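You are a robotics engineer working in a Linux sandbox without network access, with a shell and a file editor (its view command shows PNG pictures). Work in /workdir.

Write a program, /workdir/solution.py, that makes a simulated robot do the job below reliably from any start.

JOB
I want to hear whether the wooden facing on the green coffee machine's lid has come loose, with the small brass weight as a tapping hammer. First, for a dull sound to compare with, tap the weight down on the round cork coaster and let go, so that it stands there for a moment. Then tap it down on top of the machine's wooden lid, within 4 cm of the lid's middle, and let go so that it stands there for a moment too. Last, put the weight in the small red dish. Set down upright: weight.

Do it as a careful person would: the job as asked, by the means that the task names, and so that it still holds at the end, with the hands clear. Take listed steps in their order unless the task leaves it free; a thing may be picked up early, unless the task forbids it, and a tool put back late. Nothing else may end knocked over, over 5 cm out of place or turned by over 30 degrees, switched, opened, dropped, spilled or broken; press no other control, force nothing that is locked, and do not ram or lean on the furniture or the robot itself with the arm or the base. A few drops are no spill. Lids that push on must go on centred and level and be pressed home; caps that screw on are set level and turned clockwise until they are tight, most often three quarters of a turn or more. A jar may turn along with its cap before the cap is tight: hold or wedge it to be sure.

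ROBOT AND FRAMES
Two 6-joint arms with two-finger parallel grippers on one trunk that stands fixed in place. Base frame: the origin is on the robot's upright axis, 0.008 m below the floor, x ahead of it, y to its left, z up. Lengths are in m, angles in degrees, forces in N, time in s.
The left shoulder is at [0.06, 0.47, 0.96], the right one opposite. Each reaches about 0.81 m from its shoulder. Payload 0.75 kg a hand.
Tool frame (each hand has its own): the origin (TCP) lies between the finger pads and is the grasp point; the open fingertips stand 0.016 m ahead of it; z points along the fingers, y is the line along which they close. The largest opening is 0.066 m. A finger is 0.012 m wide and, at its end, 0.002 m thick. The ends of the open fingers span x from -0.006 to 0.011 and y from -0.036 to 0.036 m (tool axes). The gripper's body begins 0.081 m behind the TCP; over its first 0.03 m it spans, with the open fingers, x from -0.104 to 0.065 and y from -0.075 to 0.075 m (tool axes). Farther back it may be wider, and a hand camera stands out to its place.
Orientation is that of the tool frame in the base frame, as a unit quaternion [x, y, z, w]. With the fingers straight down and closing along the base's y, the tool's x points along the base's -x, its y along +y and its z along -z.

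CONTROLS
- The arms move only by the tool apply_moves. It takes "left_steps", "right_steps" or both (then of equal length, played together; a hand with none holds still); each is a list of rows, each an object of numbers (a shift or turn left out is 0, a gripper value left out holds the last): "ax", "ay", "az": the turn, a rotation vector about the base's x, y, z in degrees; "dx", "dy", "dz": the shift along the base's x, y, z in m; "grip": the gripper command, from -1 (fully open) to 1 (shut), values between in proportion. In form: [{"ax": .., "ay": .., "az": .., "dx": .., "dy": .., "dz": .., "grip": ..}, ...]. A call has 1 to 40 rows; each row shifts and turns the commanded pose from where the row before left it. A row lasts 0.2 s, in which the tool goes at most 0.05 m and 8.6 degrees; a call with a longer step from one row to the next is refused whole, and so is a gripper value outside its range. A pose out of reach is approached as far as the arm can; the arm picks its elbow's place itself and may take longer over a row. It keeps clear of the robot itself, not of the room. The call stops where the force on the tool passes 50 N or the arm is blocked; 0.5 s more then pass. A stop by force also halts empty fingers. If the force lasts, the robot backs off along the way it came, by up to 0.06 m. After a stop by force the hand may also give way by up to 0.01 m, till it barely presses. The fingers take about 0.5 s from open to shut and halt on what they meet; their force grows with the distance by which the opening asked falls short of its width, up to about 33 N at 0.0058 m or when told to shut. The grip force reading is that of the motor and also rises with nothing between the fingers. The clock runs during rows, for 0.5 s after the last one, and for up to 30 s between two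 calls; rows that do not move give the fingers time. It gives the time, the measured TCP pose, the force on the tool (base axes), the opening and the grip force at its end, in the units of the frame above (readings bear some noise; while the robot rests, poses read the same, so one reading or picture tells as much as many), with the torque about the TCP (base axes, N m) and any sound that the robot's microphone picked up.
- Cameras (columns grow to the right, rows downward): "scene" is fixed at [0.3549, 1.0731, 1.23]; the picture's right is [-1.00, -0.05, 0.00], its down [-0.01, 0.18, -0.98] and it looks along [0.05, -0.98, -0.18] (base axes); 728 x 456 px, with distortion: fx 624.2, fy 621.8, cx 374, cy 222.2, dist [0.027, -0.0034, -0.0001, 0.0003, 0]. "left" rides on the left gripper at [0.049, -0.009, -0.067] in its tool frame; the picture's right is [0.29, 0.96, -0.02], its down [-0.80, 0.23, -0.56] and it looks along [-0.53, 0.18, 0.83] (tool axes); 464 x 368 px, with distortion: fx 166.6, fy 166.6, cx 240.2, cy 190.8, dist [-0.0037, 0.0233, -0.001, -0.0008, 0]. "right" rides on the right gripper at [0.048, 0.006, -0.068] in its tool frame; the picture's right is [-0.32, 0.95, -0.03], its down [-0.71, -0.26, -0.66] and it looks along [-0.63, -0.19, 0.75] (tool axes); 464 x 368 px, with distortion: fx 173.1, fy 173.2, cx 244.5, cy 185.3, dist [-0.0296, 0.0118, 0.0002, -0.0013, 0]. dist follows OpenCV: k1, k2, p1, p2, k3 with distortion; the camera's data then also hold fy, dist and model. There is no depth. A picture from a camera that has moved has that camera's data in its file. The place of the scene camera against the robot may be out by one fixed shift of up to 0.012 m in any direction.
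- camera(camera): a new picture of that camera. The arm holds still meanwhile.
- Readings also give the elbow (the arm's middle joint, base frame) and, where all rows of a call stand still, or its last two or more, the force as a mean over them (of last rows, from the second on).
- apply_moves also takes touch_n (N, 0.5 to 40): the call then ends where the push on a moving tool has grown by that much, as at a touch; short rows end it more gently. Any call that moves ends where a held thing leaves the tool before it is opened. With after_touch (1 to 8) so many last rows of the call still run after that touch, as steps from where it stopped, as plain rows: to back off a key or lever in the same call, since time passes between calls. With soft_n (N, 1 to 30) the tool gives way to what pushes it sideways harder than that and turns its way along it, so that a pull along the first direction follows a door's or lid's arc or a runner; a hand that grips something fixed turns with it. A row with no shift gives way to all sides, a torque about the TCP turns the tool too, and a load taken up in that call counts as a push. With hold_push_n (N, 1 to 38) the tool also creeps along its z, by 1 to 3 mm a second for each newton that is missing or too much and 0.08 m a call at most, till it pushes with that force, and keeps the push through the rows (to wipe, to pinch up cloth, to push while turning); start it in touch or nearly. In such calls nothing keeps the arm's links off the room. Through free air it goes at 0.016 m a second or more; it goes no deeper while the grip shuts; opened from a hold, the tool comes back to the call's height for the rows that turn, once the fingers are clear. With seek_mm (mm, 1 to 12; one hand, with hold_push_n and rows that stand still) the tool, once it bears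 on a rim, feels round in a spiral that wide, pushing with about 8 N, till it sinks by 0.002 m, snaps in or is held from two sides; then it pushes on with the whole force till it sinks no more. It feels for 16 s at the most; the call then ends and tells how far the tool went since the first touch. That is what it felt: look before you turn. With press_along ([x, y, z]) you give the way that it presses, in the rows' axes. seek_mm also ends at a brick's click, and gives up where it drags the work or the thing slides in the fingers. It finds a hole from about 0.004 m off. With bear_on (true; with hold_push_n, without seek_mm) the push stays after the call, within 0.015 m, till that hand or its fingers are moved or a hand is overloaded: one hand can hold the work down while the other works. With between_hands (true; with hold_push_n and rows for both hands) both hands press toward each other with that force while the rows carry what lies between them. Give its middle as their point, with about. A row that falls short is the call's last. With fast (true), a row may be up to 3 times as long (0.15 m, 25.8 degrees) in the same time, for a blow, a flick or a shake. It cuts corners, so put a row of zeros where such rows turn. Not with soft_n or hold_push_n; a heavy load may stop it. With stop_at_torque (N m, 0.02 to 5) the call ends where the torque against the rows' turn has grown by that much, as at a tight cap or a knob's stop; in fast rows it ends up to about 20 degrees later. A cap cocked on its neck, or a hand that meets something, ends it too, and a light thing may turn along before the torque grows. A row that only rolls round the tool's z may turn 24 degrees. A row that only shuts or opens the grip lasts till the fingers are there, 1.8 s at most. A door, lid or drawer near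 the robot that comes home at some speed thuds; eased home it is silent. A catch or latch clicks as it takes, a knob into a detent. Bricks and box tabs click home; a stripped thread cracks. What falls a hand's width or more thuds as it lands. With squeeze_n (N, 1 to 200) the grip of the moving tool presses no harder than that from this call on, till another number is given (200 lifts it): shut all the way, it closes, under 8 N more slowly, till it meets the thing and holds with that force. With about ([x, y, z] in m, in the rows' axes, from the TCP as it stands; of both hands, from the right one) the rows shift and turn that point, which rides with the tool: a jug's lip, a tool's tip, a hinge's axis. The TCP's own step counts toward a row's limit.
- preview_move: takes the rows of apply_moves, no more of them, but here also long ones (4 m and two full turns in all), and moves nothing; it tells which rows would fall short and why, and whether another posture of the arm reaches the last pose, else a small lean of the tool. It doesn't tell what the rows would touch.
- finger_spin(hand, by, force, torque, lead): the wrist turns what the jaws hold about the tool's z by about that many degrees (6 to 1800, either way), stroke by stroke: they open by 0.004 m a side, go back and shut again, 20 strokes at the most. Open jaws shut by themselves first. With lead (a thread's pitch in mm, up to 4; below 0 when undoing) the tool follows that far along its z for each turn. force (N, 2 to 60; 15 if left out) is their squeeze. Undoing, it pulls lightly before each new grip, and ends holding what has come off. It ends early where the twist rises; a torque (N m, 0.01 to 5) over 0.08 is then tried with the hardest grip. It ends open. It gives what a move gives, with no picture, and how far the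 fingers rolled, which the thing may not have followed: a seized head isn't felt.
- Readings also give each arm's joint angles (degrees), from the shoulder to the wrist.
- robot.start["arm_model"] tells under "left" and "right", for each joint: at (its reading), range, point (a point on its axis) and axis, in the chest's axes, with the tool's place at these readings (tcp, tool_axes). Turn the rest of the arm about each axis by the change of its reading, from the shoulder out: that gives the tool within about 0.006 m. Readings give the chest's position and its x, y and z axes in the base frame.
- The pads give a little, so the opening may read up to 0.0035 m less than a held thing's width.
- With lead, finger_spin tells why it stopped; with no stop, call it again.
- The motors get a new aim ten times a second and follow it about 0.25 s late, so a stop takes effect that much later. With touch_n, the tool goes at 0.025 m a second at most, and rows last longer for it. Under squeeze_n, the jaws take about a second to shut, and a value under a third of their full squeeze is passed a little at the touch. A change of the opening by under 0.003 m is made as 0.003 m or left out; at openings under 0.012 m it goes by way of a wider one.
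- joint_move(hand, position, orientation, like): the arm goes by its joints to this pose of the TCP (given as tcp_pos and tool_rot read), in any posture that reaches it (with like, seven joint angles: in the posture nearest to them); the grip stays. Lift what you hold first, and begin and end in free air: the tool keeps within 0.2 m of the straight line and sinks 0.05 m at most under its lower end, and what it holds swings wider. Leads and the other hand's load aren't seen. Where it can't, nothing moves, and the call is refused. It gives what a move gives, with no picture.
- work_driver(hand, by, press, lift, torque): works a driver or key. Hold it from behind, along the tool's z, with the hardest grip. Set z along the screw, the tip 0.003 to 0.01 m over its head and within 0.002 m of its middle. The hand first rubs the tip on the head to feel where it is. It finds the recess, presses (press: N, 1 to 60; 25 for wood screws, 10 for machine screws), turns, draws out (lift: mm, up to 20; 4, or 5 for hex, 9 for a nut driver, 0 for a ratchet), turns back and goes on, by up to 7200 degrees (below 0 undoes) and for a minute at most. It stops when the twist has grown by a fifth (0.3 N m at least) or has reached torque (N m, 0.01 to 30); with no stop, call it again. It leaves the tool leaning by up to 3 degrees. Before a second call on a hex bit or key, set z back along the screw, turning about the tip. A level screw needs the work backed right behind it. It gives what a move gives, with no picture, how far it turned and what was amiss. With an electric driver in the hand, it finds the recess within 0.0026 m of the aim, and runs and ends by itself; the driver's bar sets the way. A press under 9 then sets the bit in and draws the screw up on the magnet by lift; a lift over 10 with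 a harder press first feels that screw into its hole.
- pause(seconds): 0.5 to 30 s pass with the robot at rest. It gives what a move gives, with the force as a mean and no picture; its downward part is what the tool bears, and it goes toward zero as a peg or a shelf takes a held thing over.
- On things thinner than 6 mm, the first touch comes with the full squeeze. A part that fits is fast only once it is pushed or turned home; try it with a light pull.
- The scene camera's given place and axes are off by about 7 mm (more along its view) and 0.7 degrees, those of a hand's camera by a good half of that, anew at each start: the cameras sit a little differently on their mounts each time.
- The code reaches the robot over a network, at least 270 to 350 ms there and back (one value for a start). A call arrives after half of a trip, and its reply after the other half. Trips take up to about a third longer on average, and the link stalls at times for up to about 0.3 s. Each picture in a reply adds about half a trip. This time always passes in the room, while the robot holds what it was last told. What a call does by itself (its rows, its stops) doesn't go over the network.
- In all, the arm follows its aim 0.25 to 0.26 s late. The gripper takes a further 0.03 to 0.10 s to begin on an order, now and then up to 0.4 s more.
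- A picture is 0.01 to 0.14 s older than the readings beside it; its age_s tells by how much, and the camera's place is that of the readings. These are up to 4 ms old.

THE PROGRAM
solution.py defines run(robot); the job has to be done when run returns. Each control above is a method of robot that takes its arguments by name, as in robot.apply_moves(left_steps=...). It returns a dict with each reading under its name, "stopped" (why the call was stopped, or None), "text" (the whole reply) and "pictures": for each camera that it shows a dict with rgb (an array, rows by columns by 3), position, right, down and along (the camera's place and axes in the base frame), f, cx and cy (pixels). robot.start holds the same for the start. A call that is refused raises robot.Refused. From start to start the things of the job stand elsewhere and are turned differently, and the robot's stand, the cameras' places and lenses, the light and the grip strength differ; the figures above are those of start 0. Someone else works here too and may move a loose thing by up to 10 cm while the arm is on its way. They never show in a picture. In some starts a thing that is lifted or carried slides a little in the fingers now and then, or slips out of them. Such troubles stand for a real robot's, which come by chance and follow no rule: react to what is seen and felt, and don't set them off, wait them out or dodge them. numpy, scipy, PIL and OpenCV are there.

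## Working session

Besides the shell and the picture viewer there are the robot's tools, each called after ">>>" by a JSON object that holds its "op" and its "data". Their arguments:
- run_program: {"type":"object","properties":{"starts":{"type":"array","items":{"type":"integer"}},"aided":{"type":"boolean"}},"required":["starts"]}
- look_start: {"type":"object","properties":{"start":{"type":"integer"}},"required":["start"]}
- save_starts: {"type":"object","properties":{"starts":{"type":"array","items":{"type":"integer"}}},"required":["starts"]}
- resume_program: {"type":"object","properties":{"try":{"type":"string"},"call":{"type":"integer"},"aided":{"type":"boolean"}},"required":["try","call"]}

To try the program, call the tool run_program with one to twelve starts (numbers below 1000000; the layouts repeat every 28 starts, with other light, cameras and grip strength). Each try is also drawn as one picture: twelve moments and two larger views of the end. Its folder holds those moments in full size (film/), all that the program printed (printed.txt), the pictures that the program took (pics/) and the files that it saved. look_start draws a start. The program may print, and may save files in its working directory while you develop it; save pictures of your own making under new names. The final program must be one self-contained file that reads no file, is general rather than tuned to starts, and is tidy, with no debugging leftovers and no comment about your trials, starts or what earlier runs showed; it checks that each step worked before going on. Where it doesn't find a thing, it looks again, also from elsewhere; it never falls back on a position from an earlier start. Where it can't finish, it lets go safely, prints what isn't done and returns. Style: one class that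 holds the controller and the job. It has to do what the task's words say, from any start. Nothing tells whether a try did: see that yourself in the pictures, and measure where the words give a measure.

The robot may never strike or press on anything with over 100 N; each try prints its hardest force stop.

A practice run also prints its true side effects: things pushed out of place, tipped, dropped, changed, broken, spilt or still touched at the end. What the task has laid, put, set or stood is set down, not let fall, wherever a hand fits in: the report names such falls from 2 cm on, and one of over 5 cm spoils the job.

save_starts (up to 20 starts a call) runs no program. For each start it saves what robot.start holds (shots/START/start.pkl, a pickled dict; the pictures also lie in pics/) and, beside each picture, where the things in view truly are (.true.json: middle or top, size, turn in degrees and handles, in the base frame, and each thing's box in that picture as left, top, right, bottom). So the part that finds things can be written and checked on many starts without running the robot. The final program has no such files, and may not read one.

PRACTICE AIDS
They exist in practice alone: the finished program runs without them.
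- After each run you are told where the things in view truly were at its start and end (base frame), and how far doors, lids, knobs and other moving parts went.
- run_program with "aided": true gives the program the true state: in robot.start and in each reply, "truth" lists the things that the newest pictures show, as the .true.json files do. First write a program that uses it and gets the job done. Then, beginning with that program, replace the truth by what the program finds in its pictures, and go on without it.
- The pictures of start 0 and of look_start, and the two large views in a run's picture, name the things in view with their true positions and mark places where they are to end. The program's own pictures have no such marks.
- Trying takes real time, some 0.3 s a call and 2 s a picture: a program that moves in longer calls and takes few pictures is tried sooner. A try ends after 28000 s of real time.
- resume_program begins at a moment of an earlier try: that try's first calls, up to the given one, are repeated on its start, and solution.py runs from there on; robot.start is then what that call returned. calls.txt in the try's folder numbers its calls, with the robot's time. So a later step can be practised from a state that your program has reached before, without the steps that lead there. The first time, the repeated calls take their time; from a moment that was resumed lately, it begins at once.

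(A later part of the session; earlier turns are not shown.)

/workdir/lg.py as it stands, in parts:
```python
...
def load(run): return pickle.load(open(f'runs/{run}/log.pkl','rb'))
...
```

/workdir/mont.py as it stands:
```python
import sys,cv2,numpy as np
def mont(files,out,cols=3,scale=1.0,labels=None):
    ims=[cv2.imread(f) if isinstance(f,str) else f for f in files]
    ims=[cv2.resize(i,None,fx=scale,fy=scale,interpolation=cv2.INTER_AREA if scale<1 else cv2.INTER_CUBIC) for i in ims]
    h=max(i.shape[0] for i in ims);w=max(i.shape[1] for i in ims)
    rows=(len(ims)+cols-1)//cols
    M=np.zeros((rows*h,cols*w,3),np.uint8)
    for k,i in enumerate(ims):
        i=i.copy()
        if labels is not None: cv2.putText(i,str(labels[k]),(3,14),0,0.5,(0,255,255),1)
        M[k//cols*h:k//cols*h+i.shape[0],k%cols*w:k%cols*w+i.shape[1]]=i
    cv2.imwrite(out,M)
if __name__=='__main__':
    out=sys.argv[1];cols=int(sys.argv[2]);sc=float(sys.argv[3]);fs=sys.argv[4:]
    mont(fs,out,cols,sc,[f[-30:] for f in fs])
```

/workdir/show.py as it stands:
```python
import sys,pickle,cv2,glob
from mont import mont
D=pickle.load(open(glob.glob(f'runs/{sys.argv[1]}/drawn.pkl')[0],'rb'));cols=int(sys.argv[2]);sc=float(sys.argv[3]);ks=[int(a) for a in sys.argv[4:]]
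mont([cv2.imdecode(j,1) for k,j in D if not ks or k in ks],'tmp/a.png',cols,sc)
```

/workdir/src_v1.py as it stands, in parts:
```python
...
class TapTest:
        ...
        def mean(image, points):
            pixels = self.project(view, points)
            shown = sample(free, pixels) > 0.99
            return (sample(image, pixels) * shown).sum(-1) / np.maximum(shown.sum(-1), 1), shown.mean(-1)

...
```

>>> {"op": "run_program", "data": {"starts": [8,9,10,11,13,14], "aided": true}}

```text
start 8: the program ran to its end; ended at 258 s after 137 calls; force stops 0; side effects: none; picture: runs/010_start8/film.png
truly, at the start (base frame, m): hundred gram weight middle [0.349, 0.028, 0.804], turned 89.0 degrees; cork coaster middle [0.257, 0.049, 0.791], turned -61.0 degrees; coffee machine middle [0.573, -0.053, 0.902], turned -96.0 degrees; garlic dish middle [0.395, 0.16, 0.804], turned 44.0 degrees; capsule lid middle [0.509, -0.046, 1.019], turned to -0.0 degrees (shut 0.0, open 85.0); kettle lid middle [0.534, -0.225, 0.996], turned to -0.0 degrees (shut 0.0, open 82.0); pantry door latch bolt middle [0.262, -0.806, 0.981], slid to -0.0 (shut 0.0, open 0.012); pantry door handle middle [0.33, -0.838, 0.982], turned to -0.0 degrees (shut 0.0, open 38.0); coffee machine power button middle [0.616, -0.028, 1.018], slid to -0.0 (shut 0.0, open 0.003); coffee machine espresso button middle [0.613, -0.057, 1.018], slid to -0.0 (shut 0.0, open 0.003); coffee machine lungo button middle [0.61, -0.085, 1.018], slid to -0.0 (shut 0.0, open 0.003)
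truly, at the end (base frame, m): hundred gram weight middle [0.259, 0.05, 0.809], turned -83.0 degrees; cork coaster middle [0.259, 0.052, 0.791], turned -61.0 degrees; coffee machine middle [0.573, -0.053, 0.902], turned -96.0 degrees; garlic dish middle [0.395, 0.16, 0.804], turned 44.0 degrees; kettle lid middle [0.534, -0.225, 0.996], turned to -0.0 degrees (shut 0.0, open 82.0); pantry door latch bolt middle [0.262, -0.806, 0.981], slid to -0.0 (shut 0.0, open 0.012); pantry door handle middle [0.33, -0.838, 0.982], turned to -0.0 degrees (shut 0.0, open 38.0)
truly, parts that move: capsule lid turns from 0 (shut) to 85 (open) degrees: -0 at the start, -0 to -0 on the way, -0 at the end; kettle lid turns from 0 (shut) to 82 (open) degrees: -0 at the start, -0 to -0 on the way, -0 at the end; pantry door latch bolt slides from 0 (shut) to 12 (open) mm: -0 at the start, -0 to -0 on the way, -0 at the end; pantry door handle turns from 0 (shut) to 38 (open) degrees: -0 at the start, -0 to -0 on the way, -0 at the end; coffee machine power button slides from 0 (shut) to 3 (open) mm: -0 at the start, -0 to -0 on the way, -0 at the end; coffee machine espresso button slides from 0 (shut) to 3 (open) mm: -0 at the start, -0 to -0 on the way, -0 at the end; coffee machine lungo button slides from 0 (shut) to 3 (open) mm: -0 at the start, -0 to -0 on the way, -0 at the end; tap spout turns from 0 (shut) to 60 (open) degrees: 0 at the start, 0 to 0 on the way, 0 at the end
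Not done: coaster, lid, dish (practice ends).

start 9: the program ran to its end; ended at 241 s after 139 calls; force stops 0; side effects: none; picture: runs/010_start9/film.png
truly, at the start (base frame, m): hundred gram weight middle [0.366, 0.013, 0.837], turned 2.0 degrees; cork coaster middle [0.386, -0.179, 0.824], turned -85.0 degrees; coffee machine middle [0.621, -0.067, 0.939], turned -101.0 degrees; garlic dish middle [0.519, 0.161, 0.838], turned 155.0 degrees; kettle lid middle [0.566, -0.243, 1.036], turned to -0.0 degrees (shut 0.0, open 82.0); pantry door latch bolt middle [0.238, -0.822, 1.021], slid to -0.0 (shut 0.0, open 0.013); pantry door handle middle [0.305, -0.861, 1.022], turned to -0.0 degrees (shut 0.0, open 38.0); glass kettle middle [0.547, -0.218, 0.939], turned 129.0 degrees
truly, at the end (base frame, m): hundred gram weight middle [0.387, -0.178, 0.843], turned -64.0 degrees; cork coaster middle [0.386, -0.18, 0.824], turned -85.0 degrees; coffee machine middle [0.621, -0.067, 0.939], turned -101.0 degrees; garlic dish middle [0.519, 0.161, 0.838], turned 155.0 degrees; kettle lid middle [0.566, -0.243, 1.036], turned to -0.0 degrees (shut 0.0, open 82.0); pantry door handle middle [0.305, -0.861, 1.022], turned to -0.0 degrees (shut 0.0, open 38.0); glass kettle middle [0.547, -0.218, 0.939], turned 129.0 degrees
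truly, parts that move: kettle lid turns from 0 (shut) to 82 (open) degrees: -0 at the start, -0 to -0 on the way, -0 at the end; pantry door latch bolt slides from 0 (shut) to 13 (open) mm: -0 at the start, -0 to -0 on the way, -0 at the end; pantry door handle turns from 0 (shut) to 38 (open) degrees: -0 at the start, -0 to -0 on the way, -0 at the end; capsule lid turns from 0 (shut) to 85 (open) degrees: -0 at the start, -0 to -0 on the way, -0 at the end; kettle switch turns from 0 (shut) to 14 (open) degrees: 0 at the start, 0 to 0 on the way, 0 at the end; coffee machine lungo button slides from 0 (shut) to 3 (open) mm: -0 at the start, -0 to -0 on the way, -0 at the end; coffee machine espresso button slides from 0 (shut) to 3 (open) mm: -0 at the start, -0 to -0 on the way, -0 at the end; coffee machine power button slides from 0 (shut) to 3 (open) mm: -0 at the start, -0 to -0 on the way, -0 at the end
Not done: coaster, lid, dish (practice ends).

start 10: the program ran to its end; ended at 241 s after 133 calls; force stops 0; side effects: none; picture: runs/010_start10/film.png
truly, at the start (base frame, m): hundred gram weight middle [0.326, 0.122, 0.816], turned 22.0 degrees; cork coaster middle [0.337, -0.059, 0.803], turned 102.0 degrees; coffee machine middle [0.627, -0.075, 0.917], turned -99.0 degrees; garlic dish middle [0.557, 0.1, 0.817], turned -28.0 degrees; kettle lid middle [0.577, -0.249, 1.013], turned to -0.0 degrees (shut 0.0, open 82.0); pantry door latch bolt middle [0.267, -0.828, 0.998], slid to -0.0 (shut 0.0, open 0.012); capsule lid middle [0.562, -0.064, 1.037], turned to -0.0 degrees (shut 0.0, open 85.0); pantry door handle middle [0.334, -0.865, 0.998], turned to -0.0 degrees (shut 0.0, open 38.0)
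truly, at the end (base frame, m): hundred gram weight middle [0.337, -0.058, 0.822], turned -3.0 degrees; cork coaster middle [0.338, -0.06, 0.803], turned 102.0 degrees; coffee machine middle [0.627, -0.075, 0.917], turned -99.0 degrees; garlic dish middle [0.557, 0.1, 0.817], turned -28.0 degrees; kettle lid middle [0.577, -0.249, 1.013], turned to -0.0 degrees (shut 0.0, open 82.0); pantry door latch bolt middle [0.267, -0.828, 0.998], slid to -0.0 (shut 0.0, open 0.012); pantry door handle middle [0.334, -0.865, 0.998], turned to -0.0 degrees (shut 0.0, open 38.0)
truly, parts that move: kettle lid turns from 0 (shut) to 82 (open) degrees: -0 at the start, -0 to -0 on the way, -0 at the end; pantry door latch bolt slides from 0 (shut) to 12 (open) mm: -0 at the start, -0 to -0 on the way, -0 at the end; capsule lid turns from 0 (shut) to 85 (open) degrees: -0 at the start, -0 to -0 on the way, -0 at the end; pantry door handle turns from 0 (shut) to 38 (open) degrees: -0 at the start, -0 to -0 on the way, -0 at the end; kettle switch turns from 0 (shut) to 14 (open) degrees: 0 at the start, 0 to 0 on the way, 0 at the end; coffee machine lungo button slides from 0 (shut) to 3 (open) mm: -0 at the start, -0 to -0 on the way, -0 at the end; coffee machine espresso button slides from 0 (shut) to 3 (open) mm: -0 at the start, -0 to -0 on the way, -0 at the end; coffee machine power button slides from 0 (shut) to 3 (open) mm: -0 at the start, -0 to -0 on the way, -0 at the end
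Not done: coaster, lid, dish (practice ends).

start 11: the program ran to its end; ended at 580 s after 343 calls; force stops 7, the hardest at 60 N; side effects: weight tipped; kettle was pushed out of place; kettle base was pushed out of place; weight was dropped, not set down; picture: runs/010_start11/film.png
truly, at the start (base frame, m): hundred gram weight middle [0.295, 0.094, 0.811], turned -41.0 degrees; cork coaster middle [0.28, -0.026, 0.798], turned 129.0 degrees; coffee machine middle [0.582, -0.06, 0.911], turned -96.0 degrees; garlic dish middle [0.522, 0.146, 0.812], turned 97.0 degrees; capsule lid middle [0.517, -0.053, 1.029], turned to -0.0 degrees (shut 0.0, open 85.0); kettle lid middle [0.541, -0.234, 1.005], turned to -0.0 degrees (shut 0.0, open 82.0); pantry door latch bolt middle [0.264, -0.821, 0.99], slid to -0.0 (shut 0.0, open 0.012); coffee machine power button middle [0.625, -0.036, 1.028], slid to -0.0 (shut 0.0, open 0.003); pantry door handle middle [0.332, -0.854, 0.991], turned to -0.0 degrees (shut 0.0, open 38.0); sealed box of medium roast capsules middle [0.689, 0.161, 1.004], turned -89.0 degrees; coffee machine espresso button middle [0.621, -0.065, 1.028], slid to -0.0 (shut 0.0, open 0.003); coffee machine lungo button middle [0.618, -0.094, 1.028], slid to -0.0 (shut 0.0, open 0.003); glass kettle middle [0.52, -0.212, 0.911], turned 133.0 degrees
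truly, at the end (base frame, m): hundred gram weight middle [0.503, -0.118, 0.807], turned -74.0 degrees; cork coaster middle [0.28, -0.026, 0.798], turned 129.0 degrees; coffee machine middle [0.584, -0.056, 0.911], turned -98.0 degrees; garlic dish middle [0.522, 0.146, 0.812], turned 97.0 degrees; pantry door latch bolt middle [0.264, -0.821, 0.99], slid to -0.0 (shut 0.0, open 0.012); kettle lid middle [0.618, -0.242, 1.005], turned to -0.0 degrees (shut 0.0, open 82.0); pantry door handle middle [0.332, -0.854, 0.991], turned to -0.0 degrees (shut 0.0, open 38.0)
truly, parts that move: capsule lid turns from 0 (shut) to 85 (open) degrees: -0 at the start, -0 to -0 on the way, -0 at the end; kettle lid turns from 0 (shut) to 82 (open) degrees: -0 at the start, -0 to -0 on the way, -0 at the end; pantry door latch bolt slides from 0 (shut) to 12 (open) mm: -0 at the start, -0 to -0 on the way, -0 at the end; coffee machine power button slides from 0 (shut) to 3 (open) mm: -0 at the start, -0 to -0 on the way, -0 at the end; pantry door handle turns from 0 (shut) to 38 (open) degrees: -0 at the start, -0 to -0 on the way, -0 at the end; coffee machine espresso button slides from 0 (shut) to 3 (open) mm: -0 at the start, -0 to -0 on the way, -0 at the end; coffee machine lungo button slides from 0 (shut) to 3 (open) mm: -0 at the start, -0 to -0 on the way, -0 at the end; tap spout turns from 0 (shut) to 60 (open) degrees: 0 at the start, 0 to 0 on the way, 0 at the end
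Not done: coaster, lid, dish (the weight did not get to the coaster).

start 13: the program ran to its end; ended at 279 s after 147 calls; force stops 0; side effects: none; picture: runs/010_start13/film.png
truly, at the start (base frame, m): hundred gram weight middle [0.424, -0.007, 0.805], turned 61.0 degrees; cork coaster middle [0.375, -0.216, 0.792], turned -51.0 degrees; coffee machine middle [0.623, -0.125, 0.903], turned -102.0 degrees; garlic dish middle [0.351, 0.118, 0.805], turned -154.0 degrees; capsule lid middle [0.56, -0.112, 1.02], turned to -0.0 degrees (shut 0.0, open 85.0); kettle lid middle [0.567, -0.293, 0.997], turned to -0.0 degrees (shut 0.0, open 82.0); coffee machine lungo button middle [0.656, -0.161, 1.02], slid to -0.0 (shut 0.0, open 0.003); coffee machine espresso button middle [0.662, -0.133, 1.02], slid to -0.0 (shut 0.0, open 0.003); kettle switch middle [0.507, -0.214, 0.824], turned to 0.0 degrees (shut 0.0, open 14.0); glass kettle middle [0.549, -0.268, 0.903], turned 128.0 degrees
truly, at the end (base frame, m): hundred gram weight middle [0.378, -0.215, 0.81], turned 14.0 degrees; cork coaster middle [0.377, -0.215, 0.792], turned -51.0 degrees; coffee machine middle [0.623, -0.125, 0.903], turned -102.0 degrees; garlic dish middle [0.351, 0.118, 0.805], turned -154.0 degrees; kettle lid middle [0.567, -0.293, 0.997], turned to -0.0 degrees (shut 0.0, open 82.0); pantry door latch bolt middle [0.24, -0.845, 0.982], slid to -0.0 (shut 0.0, open 0.012); glass kettle middle [0.549, -0.268, 0.903], turned 128.0 degrees
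truly, parts that move: capsule lid turns from 0 (shut) to 85 (open) degrees: -0 at the start, -0 to -0 on the way, -0 at the end; kettle lid turns from 0 (shut) to 82 (open) degrees: -0 at the start, -0 to -0 on the way, -0 at the end; coffee machine lungo button slides from 0 (shut) to 3 (open) mm: -0 at the start, -0 to -0 on the way, -0 at the end; coffee machine espresso button slides from 0 (shut) to 3 (open) mm: -0 at the start, -0 to -0 on the way, -0 at the end; kettle switch turns from 0 (shut) to 14 (open) degrees: 0 at the start, 0 to 0 on the way, 0 at the end; coffee machine power button slides from 0 (shut) to 3 (open) mm: -0 at the start, -0 to -0 on the way, -0 at the end; dishwasher power button slides from 0 (shut) to 3 (open) mm: -0 at the start, -0 to -0 on the way, -0 at the end; dishwasher programme dial turns from 0 (shut) to 120 (open) degrees: 0 at the start, 0 to 0 on the way, 0 at the end
Not done: coaster, lid, dish (practice ends).

start 14: the program ran to its end; ended at 249 s after 140 calls; force stops 0; side effects: none; picture: runs/010_start14/film.png
truly, at the start (base frame, m): hundred gram weight middle [0.289, 0.077, 0.816], turned 55.0 degrees; cork coaster middle [0.309, -0.091, 0.803], turned 173.0 degrees; coffee machine middle [0.617, 0.037, 0.915], turned -93.0 degrees; garlic dish middle [0.55, 0.184, 0.816], turned 114.0 degrees; pantry door latch bolt middle [0.338, -0.742, 0.995], slid to -0.0 (shut 0.0, open 0.012); capsule lid middle [0.551, 0.041, 1.034], turned to -0.0 degrees (shut 0.0, open 85.0); pantry door handle middle [0.408, -0.771, 0.996], turned to -0.0 degrees (shut 0.0, open 38.0); coffee machine power button middle [0.659, 0.064, 1.034], slid to -0.0 (shut 0.0, open 0.003); coffee machine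 espresso button middle [0.657, 0.034, 1.034], slid to -0.0 (shut 0.0, open 0.003); coffee machine lungo button middle [0.655, 0.005, 1.034], slid to -0.0 (shut 0.0, open 0.003)
truly, at the end (base frame, m): hundred gram weight middle [0.31, -0.093, 0.821], turned 102.0 degrees; cork coaster middle [0.309, -0.091, 0.803], turned 173.0 degrees; coffee machine middle [0.617, 0.037, 0.915], turned -93.0 degrees; garlic dish middle [0.55, 0.184, 0.816], turned 114.0 degrees; pantry door latch bolt middle [0.338, -0.742, 0.995], slid to -0.0 (shut 0.0, open 0.012); pantry door handle middle [0.408, -0.771, 0.996], turned to -0.0 degrees (shut 0.0, open 38.0)
truly, parts that move: pantry door latch bolt slides from 0 (shut) to 12 (open) mm: -0 at the start, -0 to -0 on the way, -0 at the end; capsule lid turns from 0 (shut) to 85 (open) degrees: -0 at the start, -0 to -0 on the way, -0 at the end; pantry door handle turns from 0 (shut) to 38 (open) degrees: -0 at the start, -0 to -0 on the way, -0 at the end; coffee machine power button slides from 0 (shut) to 3 (open) mm: -0 at the start, -0 to -0 on the way, -0 at the end; coffee machine espresso button slides from 0 (shut) to 3 (open) mm: -0 at the start, -0 to -0 on the way, -0 at the end; coffee machine lungo button slides from 0 (shut) to 3 (open) mm: -0 at the start, -0 to -0 on the way, -0 at the end; dishwasher start button slides from 0 (shut) to 3 (open) mm: -0 at the start, -0 to -0 on the way, -0 at the end; kettle lid turns from 0 (shut) to 82 (open) degrees: -0 at the start, -0 to -0 on the way, -0 at the end
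Not done: coaster, lid, dish (practice ends).
```

```bash
cd /workdir && for s in 8 9 10 13 14; do echo == $s; sed -n '/LAY/,$p' runs/010_start$s/notes.txt | grep -E 'LAY|PLAN|<|!!' | sed -E 's/^(#[0-9]+ (left|right)) .*(w:[0-9.]+ <[^>]*> ?(\([^)]*\))?).*/\1 \3/' | cut -c1-170 | head -18; done; echo == 11;  sed -n '/LAY/,$p' runs/010_start11/notes.txt | head -48 | cut -c1-220
```

```text
== 8
#41 LAY [280.  175.  788.6] [ -30. -150.] knob yaw 281.16100486917753
#50 right w:0.94 <+0.04 280> (Mn34 s0 r0.6 e-0.1)
#55 left w:0.53 <+0.01 280> (n28 s2 r0.7 e-0.4)
#55 PLAN coaster left cost 1.8 [6. 0. 6.] counter weight [260.4  50.8 792.4] t 112.8 k 0.998 ([0.284, 0.167, 0.799], 0.784, 91, 12.0)
#58 left w:0.51 <-0.00 280> (Mn38 s1 r0.2 e-0.3)
#60 PLAN counter right cost 40.9 [ 44.   29.6 -40. ] counter lying weight [ 280.  -210.   787.1] t 122.1 k 0.997 ([0.284, 0.167, 0.799], 0.784, 91, 12.0)
#65 right w:0.88 <-0.01 280> (n33 s1 r0.2 e-0.3)
#67 right w:0.91 <-0.02 280> (n32 s1 r0.3 e-0.3)
#69 right w:0.92 <-0.05 280> (n31 s1 r0.3 e-0.4)
#71 right w:0.93 <-0.09 280> (n30 s0 r0.3 e-0.3)
#75 right w:0.88 <-0.09 280> (n31 s1 r0.2 e-0.3)
#77 PLAN counter right cost 25.1 [-40.] counter lying weight [ 280.  -210.   788.5] t 156.4 k 0.994 ([0.287, 0.14, 0.858], 0.843, 90, 12.0)
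#98 right w:0.93 <+0.07 350> (n24 s1 r0.2 e-0.5)
#102 right w:0.95 <+0.17 80> (n35 s0 r0.4 e-0.2)
#102 PLAN coaster right cost 1.4 [8. 0. 8.] counter weight [261.4  51.8 794.1] t 198.6 k 0.991 ([0.274, -0.214, 0.804], 0.788, 0)
#105 right w:0.93 <+0.26 80> (n30 s1 r0.2 e-0.3)
#107 right w:0.96 <+0.34 80> (n30 s1 r0.2 e-0.4)
#109 right w:0.98 <+0.42 80> (n32 s1 r0.3 e-0.3)
== 9
#38 LAY [315.   70.  822.7] [-30. -30.] knob yaw 272.53050083356607
#48 apply_moves t=84.4 !! ['left hand out of reach, approached as far as the arm can: row 4 (row 4: joint 5 at its end (1 is at the shoulder); short by 0.026 m and 6.0 de
#49 apply_moves t=85.5 !! ['left hand out of reach, approached as far as the arm can: row 1 (row 1: joint 5 at its end (1 is at the shoulder); short by 0.012 m and 0.0 de
#55 left w:0.69 <-0.11 270> (Mn39 s1 r0.3 e-0.3)
#57 left w:0.74 <-0.14 270> (n28 s2 r0.3 e-0.1)
#57 PLAN counter right cost 32.5 [ 44.   24.8 -40. ] counter lying weight [ 280.  -210.   819.6] t 97.3 k 1.025 ([0.314, 0.072, 0.833], 0.818, 91, 1.0)
#62 right w:0.91 <-0.12 260> (n35 s2 r0.2 e-0.5)
#64 right w:0.88 <-0.15 260> (n34 s1 r0.2 e-0.5)
#66 right w:0.89 <-0.16 260> (n32 s1 r0.3 e-0.5)
#68 right w:0.89 <-0.20 260> (n30 s1 r0.3 e-0.4)
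#79 PLAN counter right cost 23.2 [-40.] counter lying weight [ 280.  -210.   818.7] t 140.4 k 1.016 ([0.314, 0.044, 0.902], 0.888, 90, -2.0)
#100 right w:0.90 <+0.08 350> (n16 s2 r0.8 e-0.5)
#106 right w:0.90 <+0.13 10> (n32 s2 r0.3 e-0.1)
#106 PLAN coaster right cost 0.0 [22.  0. 22.] counter weight [ 382.  -181.4  824.4] t 186.1 k 1.012 ([0.286, -0.209, 0.837], 0.821, 0)
#109 right w:0.95 <+0.22 10> (n29 s3 r0.3 e-0.3)
#111 right w:0.96 <+0.31 20> (n33 s1 r0.2 e-0.1)
#113 right w:0.90 <+0.38 30> (n35 s0 r0.3 e0.1)
#115 right w:0.93 <+0.45 30> (n36 s1 r0.5 e0.2)
== 10
#45 LAY [350.  210.  798.3] [-30.  60.] knob yaw 18.12213046211572
#56 left w:0.93 <+0.00 20> (Mn34 s0 r0.7 e-0.1)
#59 left w:0.91 <-0.09 20> (Mn32 s0 r0.2 e-0.1)
#61 left w:0.98 <-0.27 20> (n45 s1 r0.4 e-0.3)
#61 PLAN counter left cost 34.5 [-36.   57.7  48. ] counter lying weight [315.  210.  798.5] t 113.4 k 1.031 ([0.349, 0.217, 0.812], 0.796, 91, 106.0)
#64 left w:0.94 <-0.28 20> (n43 s3 r0.4 e-0.5)
#66 left w:0.95 <-0.31 20> (n45 s1 r0.4 e-0.5)
#68 left w:0.97 <-0.36 20> (n46 s1 r0.6 e-0.4)
#70 left w:0.94 <-0.41 20> (n46 s1 r0.9 e-0.2)
#72 left w:0.95 <-0.46 20> (n44 s0 r1.1 e-0.3)
#74 PLAN counter left cost 25.0 [48.] counter lying weight [315.  210.  799.3] t 138.0 k 1.031 ([0.369, 0.227, 0.875], 0.859, 91, 107.0)
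#95 left w:0.95 <+0.03 320> (n38 s1 r0.4 e-0.3)
#97 left w:0.96 <+0.11 340> (n36 s2 r0.4 e-0.2)
#99 left w:0.98 <+0.26 330> (n35 s1 r0.5 e-0.3)
#99 PLAN coaster left cost 0.0 [22.  0. 22.] counter weight [333.3 -58.7 804.1] t 180.9 k 1.034 ([0.32, 0.209, 0.816], 0.8, 0)
#102 left w:0.97 <+0.31 330> (n32 s1 r0.3 e-0.4)
#104 left w:0.98 <+0.34 330> (n34 s1 r0.2 e-0.4)
#106 left w:0.99 <+0.37 330> (n35 s0 r0.3 e-0.3)
== 13
#48 LAY [455.  105.  788.7] [ -30. -150.] knob yaw 167.25990781542043
#57 left w:0.81 <+0.01 170> (Mn35 s1 r0.6 e0.1)
#61 left w:0.76 <+0.00 170> (n34 s5 r1.3 e-0.4)
#65 left w:0.77 <-0.21 170> (Mn41 s1 r0.5 e-0.4)
#65 PLAN counter left cost 49.8 [ -28.  -152.4   48. ] counter lying weight [315.  -35.  788.8] t 130.3 k 0.993 ([0.45, 0.103, 0.8], 0.787, 90, -102.0)
#68 left w:0.80 <-0.23 170> (n47 s1 r0.4 e-0.1)
#70 left w:0.83 <-0.25 170> (n46 s0 r0.7 e-0.0)
#72 left w:0.85 <-0.29 170> (n47 s1 r0.8 e-0.2)
#74 left w:0.80 <-0.35 170> (n47 s2 r1.0 e-0.3)
#78 left w:0.81 <-0.41 170> (n44 s1 r1.0 e-0.4)
#80 PLAN counter left cost 33.2 [48.] counter lying weight [315.  -35.  787.3] t 157.8 k 1.008 ([0.432, 0.109, 0.861], 0.848, 90, -104.0)
#105 left w:0.84 <+0.06 300> (n37 s2 r0.2 e-0.2)
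#107 left w:0.86 <+0.23 320> (n32 s2 r0.4 e-0.3)
#109 left w:0.81 <+0.41 290> (n35 s0 r0.3 e-0.2)
#109 PLAN coaster right cost 0.3 [22.  0. 22.] counter weight [ 380.9 -208.8  794.5] t 207.7 k 1.003 ([0.309, -0.044, 0.805], 0.789, 0)
#116 right w:0.92 <+0.54 260> (n34 s2 r0.2 e-0.4)
#118 right w:0.94 <+0.65 250> (n34 s2 r0.2 e-0.5)
#120 right w:0.94 <+0.70 70> (n35 s2 r0.2 e-0.5)
== 14
#47 LAY [ 455.  -140.   797.8] [-30.  90.] knob yaw 129.88537613088715
#58 right w:0.64 <+0.02 130> (Mn30 s0 r0.7 e-0.1)
#61 right w:0.81 <-0.15 130> (Mn37 s0 r0.6 e-0.3)
#63 right w:0.62 <-0.37 130> (n37 s1 r0.5 e-0.2)
#63 PLAN counter left cost 27.1 [ 44.   0. -40.] counter lying weight [280.  210.  796.4] t 113.9 k 1.015 ([0.459, -0.136, 0.811], 0.798, 91, 32.0)
#68 left w:0.75 <-0.38 130> (n35 s1 r0.3 e-0.3)
#70 left w:0.75 <-0.41 130> (n30 s0 r0.2 e-0.2)
#72 left w:0.75 <-0.44 130> (n30 s0 r0.2 e-0.2)
#74 left w:0.76 <-0.51 130> (n27 s1 r0.3 e-0.3)
#78 left w:0.77 <-0.59 130> (n28 s0 r0.4 e-0.1)
#80 PLAN counter left cost 23.7 [-40.] counter lying weight [280.  210.  796.2] t 148.9 k 1.012 ([0.44, -0.11, 0.859], 0.846, 89, 43.0)
#103 left w:0.78 <+0.08 0> (n24 s1 r0.4 e-0.4)
#107 PLAN coaster left cost 0.1 [18.  0. 18.] counter weight [305.1 -93.4 802.6] t 194.3 k 1.010 ([0.28, 0.213, 0.816], 0.8, 0)
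#110 left w:0.80 <+0.16 220> (n30 s1 r0.3 e-0.2)
#112 left w:0.87 <+0.23 320> (n32 s0 r0.3 e-0.2)
#114 left w:0.86 <+0.26 320> (n34 s0 r0.4 e-0.1)
#116 left w:0.81 <+0.32 320> (n35 s0 r0.5 e-0.0)
#119 left w:0.79 <+0.36 320> (n36 s0 r0.5 e-0.1)
== 11
#41 LAY [ 420.  -175.   792.5] [-30. -60.] knob yaw 339.29027281548923
#44 apply_moves t=85.4 !! ['stopped in row 12 (right hand): the force on the tool passed its limit at 50 N (the readings are from after the stop); the commanded pose is now the measured one']
#47 apply_moves t=90.5 !! ['stopped in row 9 (right hand): the force on the tool passed its limit at 60 N (the readings are from after the stop); the commanded pose is now the measured one']
#50 apply_moves t=95.6 !! ['stopped in row 9 (right hand): the force on the tool passed its limit at 56 N (the readings are from after the stop); the commanded pose is now the measured one']
#53 apply_moves t=100.7 !! ['stopped in row 9 (right hand): the force on the tool passed its limit at 55 N (the readings are from after the stop); the commanded pose is now the measured one']
#55 apply_moves t=104.2 !! ['heard: thud']
#58 apply_moves t=109.2 !! ['right hand out of reach, approached as far as the arm can: row 6 (row 6: joint 5 at its end (1 is at the shoulder); short by 0.005 m and 1.0 degrees)']
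#59 apply_moves t=110.2 !! ['right hand out of reach, approached as far as the arm can: row 1 (row 1: joint 5 at its end (1 is at the shoulder); short by 0.012 m and 0.0 degrees)']
#61 right c:1.00 (n36 s0 r0.0 e0.1) d:0.23 w:0.72 (Mn28 s0 r0.4 e0.2)  | c[-0.1  1.5 -2.3] w[6.  4.2 0.7]
#64 apply_moves t=120.1 !! ['stopped in row 6 (right hand): the force on the tool passed its limit at 50 N (the readings are from after the stop); the commanded pose is now the measured one']
#65 PLAN counter right cost 19.6 [50.  0. 50.] counter weight [ 315.  -210.   792.7] t 121.6 k 1.011 ([0.503, -0.118, 0.807], 0.792, 91, -74.0)
#70 right d:0.67 (n34 s1 r0.1 e-0.4) l:0.20 w:0.77 <-0.03 200> (Mn34 s1 r0.4 e-0.4)  | d[-1.6  1.7 -1.8] w[4.5 5.  1.1]
#72 PLAN counter right cost 115.4 [50.  0. 50.] counter lying weight [ 315.  -210.   793.2] t 135.3 k 1.010 ([0.503, -0.118, 0.807], 0.792, 91, -74.0)
#76 right d:0.74 (n28 s1 r0.2 e-0.4) l:0.22 w:0.80 <-0.08 10> (n33 s1 r0.4 e-0.4)  | d[-1.5  1.8 -1.5] w[4.9 5.  1.2]
#78 right d:0.74 (n31 s1 r0.2 e-0.4) w:0.81 <-0.11 200> (n35 s1 r0.4 e-0.5)  | d[-1.3  2.  -1.3] w[5.4 5.1 1.4]
#80 right l:0.40 w:0.70 <-0.19 200> (n29 s2 r0.6 e-0.4)  | w[6.6 5.  0.2]
#82 right w:0.79 <-0.25 20> (Mn36 s1 r0.4 e-0.3)  | w[ 7.8  5.1 -0.1]
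#83 pinch [ -9.8   5.9 -13. ] F [-24.5, -18.6, 25.1] 0.0652 ([0.503, -0.118, 0.807], 0.792, 91, -74.0)
#84 pinch [ -9.9   5.4 -12.9] F [-23.2, -23.2, 36.6] 0.0646 ([0.503, -0.118, 0.807], 0.792, 91, -74.0)
#86 PLAN counter right cost 115.6 [50.  0. 50.] counter lying weight [ 315.  -210.   792.5] t 158.4 k 1.011 ([0.503, -0.118, 0.807], 0.792, 91, -74.0)
#89 right d:0.84 (n34 s1 r0.2 e-0.4) w:0.78 <-0.30 200> (n21 s5 r0.6 e-0.2)  | d[-1.2  1.  -1.5] w[9.1 6.4 0.6]
#91 right d:0.73 (n23 s3 r0.1 e-0.7) w:0.75 <-0.34 200> (n19 s1 r0.2 e0.2)  | d[-1.5  0.9 -1. ] w[8.4 6.1 0.9]
#93 right w:0.69 <-0.41 20> (n36 s3 r0.6 e0.4)  | w[7.7 5.7 1.3]
#95 right w:0.72 <-0.49 20> (n36 s0 r0.7 e0.1)  | w[7.4 5.6 1.7]
#96 pinch [ -5.1  -4.5 -15.2] F [-7.4, -7.3, 11.7] 0.0657 ([0.503, -0.118, 0.807], 0.792, 91, -74.0)
#97 pinch [ -5.9  -4.1 -15.2] F [-1.5, -3.9, 14.7] 0.0657 ([0.503, -0.118, 0.807], 0.792, 91, -74.0)
#99 PLAN counter right cost 116.4 [48. 30. 48.] counter lying weight [ 315.  -210.   794.5] t 179.8 k 1.012 ([0.503, -0.118, 0.807], 0.792, 91, -74.0)
#103 right d:0.19 l:0.28 w:0.73 <-0.67 200> (Mn37 s1 r0.5 e-0.3)  | w[6.6 2.3 2.5]
#105 right d:0.41 w:0.75 <-0.88 200> (n36 s1 r0.7 e-0.3)  | w[6.7 2.7 2.5]
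#107 right d:0.25 w:0.81 <-1.11 200> (n36 s1 r0.7 e-0.4)  | w[6.6 2.6 2.4]
#109 right l:0.39 w:0.86 <-1.31 200> (n36 s1 r0.5 e-0.4)  | w[6.6 2.7 2.4]
#110 pinch [-2.   2.8 -3.7] F [-26.3, -13.1, 15.9] 0.0659 ([0.503, -0.118, 0.807], 0.792, 91, -74.0)
#111 pinch [-2.3  2.5 -3.4] F [-31.6, -19.0, 18.7] 0.066 ([0.503, -0.118, 0.807], 0.792, 91, -74.0)
#112 pinch [-2.4  2.2 -3.4] F [-24.6, -19.5, 22.6] 0.066 ([0.503, -0.118, 0.807], 0.792, 91, -74.0)
#113 pinch [-2.6  2.1 -3.2] F [-25.4, -24.9, 25.7] 0.066 ([0.503, -0.118, 0.807], 0.792, 91, -74.0)
#114 pinch [-2.6  2.  -3.2] F [-25.0, -28.1, 27.4] 0.066 ([0.503, -0.118, 0.807], 0.792, 91, -74.0)
#115 apply_moves t=205.7 !! ['stopped in row 3 (right hand): the force on the tool passed its limit at 50 N (the readings are from after the stop); the commanded pose is now the measured one']
#116 pinch [  0.1   3.5 -30.6] F [-1.1, 0.5, -8.7] 0.0657 ([0.503, -0.118, 0.807], 0.792, 91, -74.0)
#119 PLAN counter right cost 114.8 [50.  0. 50.] counter lying weight [ 315.  -210.   794.4] t 212.3 k 1.011 ([0.503, -0.118, 0.807], 0.792, 91, -74.0)
#121 right d:0.78 (n27 s1 r0.2 e-0.4) l:0.29 w:0.79 <-1.37 200> (n34 s1 r0.3 e-0.2)  | d[-2.2 -0.  -0.6] w[5.3 3.2 2.2]
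#123 right d:0.54 l:0.16 w:0.77 <-1.44 200> (n33 s0 r0.4 e-0.2)  | w[5.4 3.2 2.2]
#125 right l:0.22 w:0.75 <-1.50 200> (n32 s0 r0.4 e-0.3)  | w[5.6 3.3 2.2]
#127 right w:0.74 <-1.61 200> (n30 s1 r0.7 e-0.3)  | w[5.9 3.4 2.3]
#128 pinch [ -4.   -3.5 -14.3] F [-8.0, -7.4, 10.7] 0.0657 ([0.503, -0.118, 0.807], 0.792, 91, -74.0)
#129 pinch [ -5.5  -3.5 -13.9] F [-2.3, -1.9, 16.2] 0.0658 ([0.503, -0.118, 0.807], 0.792, 91, -74.0)
#131 PLAN counter right cost 115.5 [50.  0. 50.] counter lying weight [ 315.  -210.   794.4] t 232.3 k 1.012 ([0.503, -0.118, 0.807], 0.792, 91, -74.0)
#135 right d:0.77 (n30 s1 r0.1 e-0.4) l:0.33 w:0.80 <-1.67 200> (n34 s0 r0.3 e-0.2)  | d[-2.   0.2 -0.3] w[5.9 3.3 2.3]
#137 right d:0.22 l:0.15 w:0.76 <-1.73 200> (n33 s0 r0.4 e-0.2)  | w[5.9 3.3 2.3]
```

View /workdir/runs/010_start11/film.png

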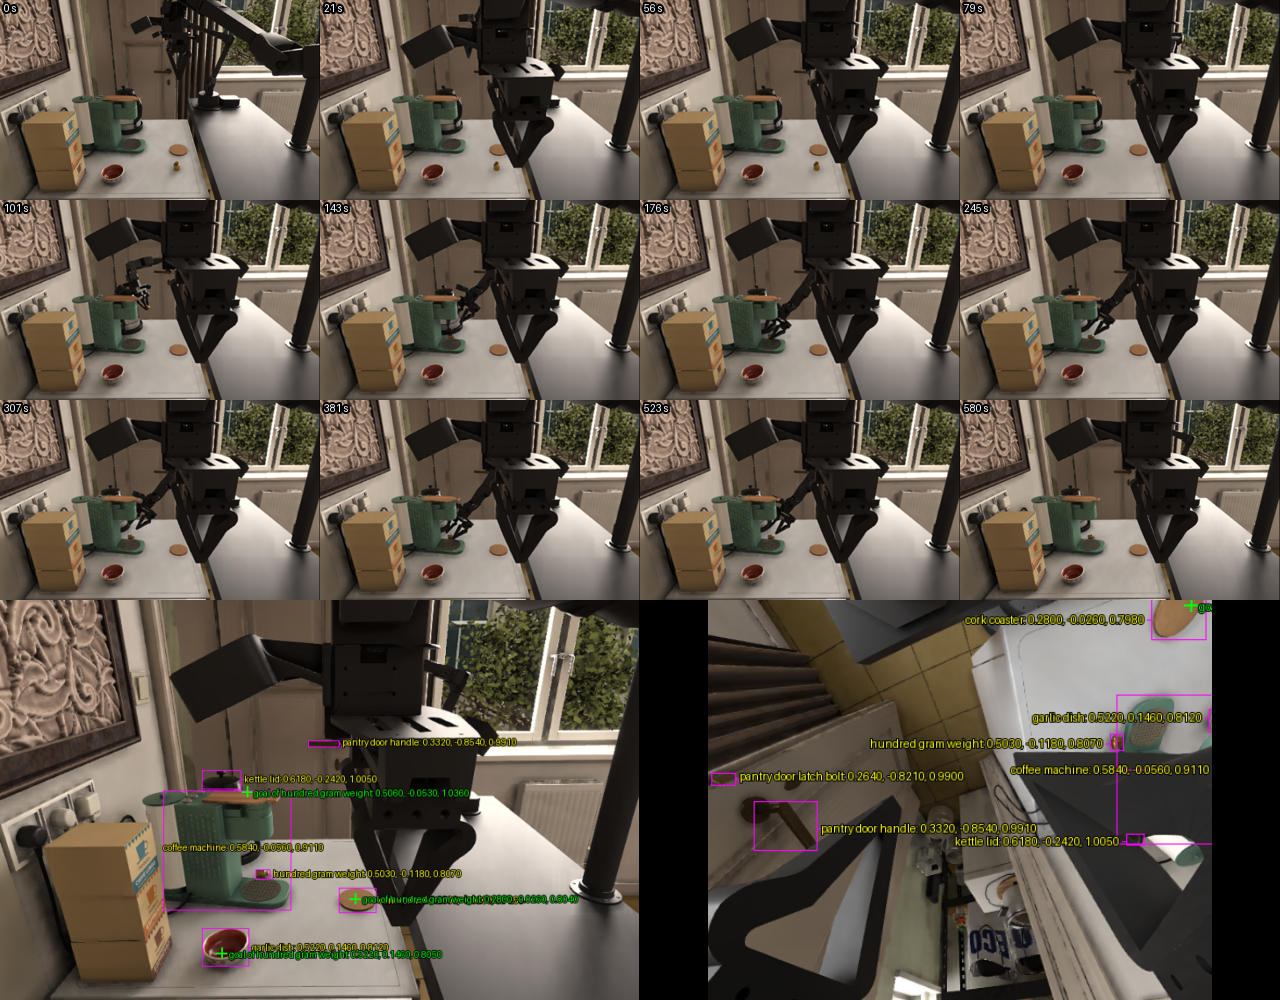

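```bash
cd /workdir && cat > t8.py <<'EOF'
import json,glob,pickle,numpy as np,collections
np.set_printoptions(precision=3,suppress=True,linewidth=200)
S=[]
for d in glob.glob('shots/*'):
    T={}
    for f in glob.glob(d+'/pics/*.true.json'): T.update({t['name']:t for t in json.load(open(f))['things']})
    S.append(T)
for f in glob.glob('runs/00[78]*/log.pkl')+glob.glob('runs/010*/log.pkl'):
    T={}
    for n,a,r in pickle.load(open(f,'rb'))[:26]: T.update({t['name']:t for t in r.get('truth',[])})
    S.append(T)
R=collections.defaultdict(list)
for T in S:
    m=T.get('coffee machine')
    if not m: continue
    k=m['size'][2]/.2295; a=np.radians(m['yaw']-90); M=np.array([[np.cos(a),-np.sin(a)],[np.sin(a),np.cos(a)]])
    for n,t in T.items():
        p=(np.array(t['centre'][:2])-m['centre'][:2])@M/k-[.0655,0]
        if np.hypot(*p)<.55 and t['centre'][2]>m['foot_top_z'][0]: R[n].append([*p,(t['centre'][2]-m['foot_top_z'][0])/k,*np.array(t.get('size',[0,0,0]))/k,(t.get('yaw',0)-np.degrees(a))%360 if 'yaw' in t else 0])
for n,v in R.items(): v=np.array(v);print(n,len(v),v.mean(0),'ptp',np.ptp(v,axis=0)[[0,1,6]])
EOF
python3 t8.py; python3 show.py 010_start11 2 0.7 13 25 12 24
```

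```text
hundred gram weight 55 [  0.21   -0.074   0.016   0.023   0.023   0.031 167.782] ptp [  0.2     0.264 338.   ]
cork coaster 55 [  0.206   0.074   0.003   0.08    0.08    0.006 193.018] ptp [  0.157   0.28  331.   ]
coffee machine 55 [-0.066  0.     0.115  0.097  0.308  0.229 90.   ] ptp [0. 0. 0.]
garlic dish 55 [  0.09   -0.173   0.016   0.078   0.076   0.033 222.673] ptp [  0.307   0.126 346.   ]
kettle lid 51 [-0.048  0.184  0.209  0.     0.     0.     0.   ] ptp [0.114 0.064 0.   ]
capsule lid 43 [-0.    -0.     0.232  0.     0.     0.     0.   ] ptp [0.001 0.002 0.   ]
coffee machine power button 33 [-0.106 -0.029  0.232  0.     0.     0.     0.   ] ptp [0.001 0.002 0.   ]
coffee machine espresso button 33 [-0.105  0.     0.232  0.     0.     0.     0.   ] ptp [0.001 0.002 0.   ]
coffee machine lungo button 31 [-0.105  0.029  0.232  0.     0.     0.     0.   ] ptp [0.001 0.002 0.   ]
glass kettle 24 [ -0.022   0.158   0.115   0.21    0.143   0.2   319.125] ptp [0.015 0.036 7.   ]
kettle switch 24 [0.025 0.117 0.035 0.    0.    0.    0.   ] ptp [0.074 0.038 0.   ]
sealed box of medium roast capsules 19 [-0.151 -0.228  0.208  0.087  0.117  0.083 97.   ] ptp [0.056 0.052 7.   ]
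water tank lid 16 [-0.174  0.     0.227  0.086  0.086  0.02  97.375] ptp [0.002 0.002 1.   ]
coffee machine water tank 9 [-0.174  0.     0.118  0.083  0.083  0.207 97.333] ptp [0.002 0.001 1.   ]
kettle base 11 [ -0.048   0.182   0.011   0.165   0.165   0.021 318.818] ptp [0.014 0.039 7.   ]
pantry light switch 5 [-0.293  0.174  0.441  0.     0.     0.     0.   ] ptp [0.002 0.003 0.   ]
sealed box of mild roast capsules 8 [-0.148 -0.228  0.125  0.087  0.116  0.083 98.375] ptp [0.004 0.002 1.   ]
dishwasher plug 3 [-0.254 -0.189  0.253  0.036  0.036  0.043 97.   ] ptp [0.002 0.002 0.   ]
coffee machine plug 3 [-0.246 -0.258  0.253  0.036  0.036  0.043 97.   ] ptp [0.001 0.002 0.   ]
kettle plug 2 [-0.263 -0.12   0.253  0.038  0.038  0.042 97.   ] ptp [0.002 0.001 0.   ]
sealed box of dark roast capsules 1 [-0.147 -0.23   0.041  0.088  0.116  0.083 99.   ] ptp [0. 0. 0.]
```

View /workdir/tmp/a.png

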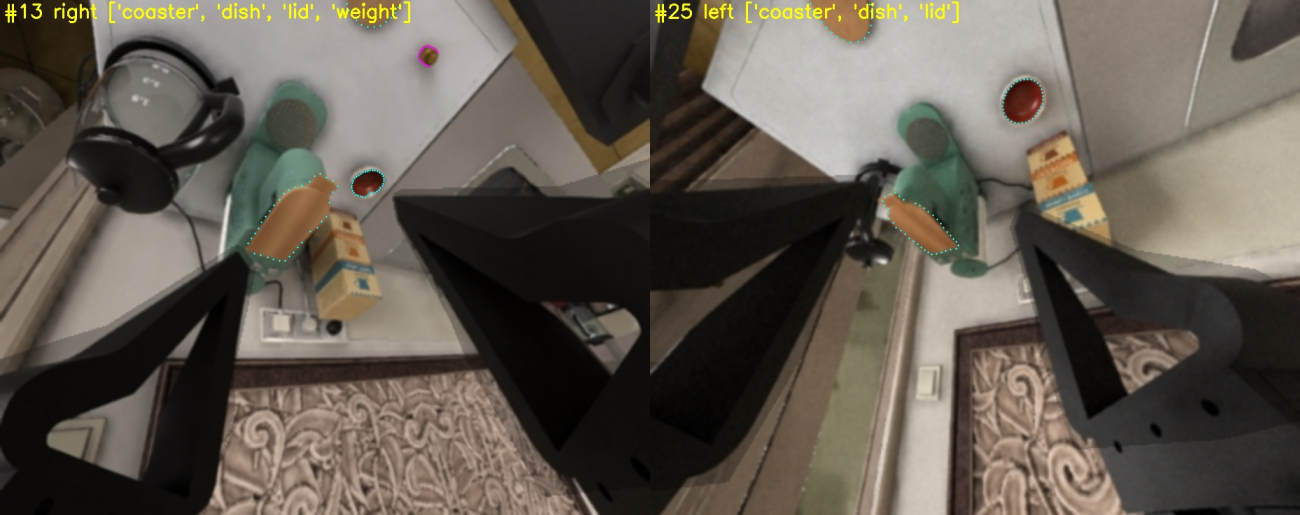

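```bash
cd /workdir && sed -n '/LAY/,/#60/p' runs/010_start8/notes.txt | cut -c1-200; sed -n '/^#9[0-9] /,/#102 PLAN/p' runs/010_start8/notes.txt | cut -c1-200; sed -n '/^#9[0-9] /,/#107 PLAN/p' runs/010_start14/notes.txt | cut -c1-200;  python3 show.py 010_start8 3 0.45 50 53 55 98 100 102
```

```text
#41 LAY [280.  175.  788.6] [ -30. -150.] knob yaw 281.16100486917753
#50 right c:1.00 (n36 s1 r0.1 e0.2) d:1.00 (n15 s1 r0.3 e0.2) w:0.94 <+0.04 280> (Mn34 s0 r0.6 e-0.1)  | c[-0.5  3.3 -0.5] d[-2.3  4.2 -0.3] w[-2.3  9.1  3.6]
#55 left c:0.99 (n32 s1 r0.1 e-0.1) d:0.89 (n32 s1 r0.3 e-0.4) w:0.53 <+0.01 280> (n28 s2 r0.7 e-0.4)  | c[ 3.4  1.8 -1.1] d[ 2.3  1.6 -0.9] w[2.6 7.4 2.6]
#55 PLAN coaster left cost 1.8 [6. 0. 6.] counter weight [260.4  50.8 792.4] t 112.8 k 0.998 ([0.284, 0.167, 0.799], 0.784, 91, 12.0)
#58 left c:0.41 d:1.00 (n19 s0 r0.1 e-0.1) w:0.51 <-0.00 280> (Mn38 s1 r0.2 e-0.3)  | d[ 2.3  1.6 -0.7] w[2.4 7.1 3. ]
#60 PLAN counter right cost 40.9 [ 44.   29.6 -40. ] counter lying weight [ 280.  -210.   787.1] t 122.1 k 0.997 ([0.284, 0.167, 0.799], 0.784, 91, 12.0)
#90 down [-1.4 -1.1  0.1] F [-8.8, -11.9, 12.2] 0.0214 ([0.272, -0.216, 0.805], 0.788, 6)
#91 down [-0.6 -0.4 -1.3] F [-14.3, -17.3, 16.5] 0.0216 ([0.274, -0.214, 0.804], 0.788, 1)
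#92 down [-0.4 -0.4 -1.4] F [5.7, 5.2, 22.8] 0.0216 ([0.274, -0.214, 0.804], 0.788, 0)
#98 right w:0.93 <+0.07 350> (n24 s1 r0.2 e-0.5)  | w[5.5 3.5 0.1]
#102 right w:0.95 <+0.17 80> (n35 s0 r0.4 e-0.2)  | w[5.9 3.7 0.6]
#102 PLAN coaster right cost 1.4 [8. 0. 8.] counter weight [261.4  51.8 794.1] t 198.6 k 0.991 ([0.274, -0.214, 0.804], 0.788, 0)
#90 down [ 1.5 -3.3 15.4] F [10.1, -12.6, -4.4] 0.0218 ([0.283, 0.208, 0.831], 0.813, 7)
#91 down [ 1.2 -1.3 11.7] F [1.9, -4.0, 3.4] 0.0218 ([0.283, 0.21, 0.827], 0.81, 7)
#92 down [ 1.2 -1.3  7.8] F [0.1, 0.7, 3.6] 0.0218 ([0.283, 0.211, 0.823], 0.806, 7)
#93 down [-0.8  1.3  4.9] F [2.9, -2.9, 4.0] 0.0218 ([0.281, 0.213, 0.821], 0.803, 6)
#94 down [-1.8  2.6  1.2] F [-11.2, 13.2, 4.3] 0.0218 ([0.28, 0.214, 0.817], 0.8, 6)
#95 down [-1.7  2.6  1.1] F [-7.0, 8.2, 12.1] 0.0218 ([0.28, 0.214, 0.817], 0.8, 6)
#96 down [-1.6  2.5  1. ] F [-15.8, 20.3, 18.0] 0.0218 ([0.28, 0.214, 0.817], 0.799, 6)
#97 down [-1.5  2.4  0.9] F [-16.1, 20.6, 22.6] 0.0218 ([0.28, 0.214, 0.817], 0.799, 6)
#103 left w:0.78 <+0.08 0> (n24 s1 r0.4 e-0.4)  | w[-1.6 -0.3 -4.2]
#107 left d:0.58 (n32 s2 r0.2 e-0.7) l:0.30 w:0.83 (Mn31 s0 r0.7 e0.1)  | d[-4.5 -3.5 -3. ] w[-1.8 -2.5 -2.7]
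#107 PLAN coaster left cost 0.1 [18.  0. 18.] counter weight [305.1 -93.4 802.6] t 194.3 k 1.010 ([0.28, 0.213, 0.816], 0.8, 0)
```

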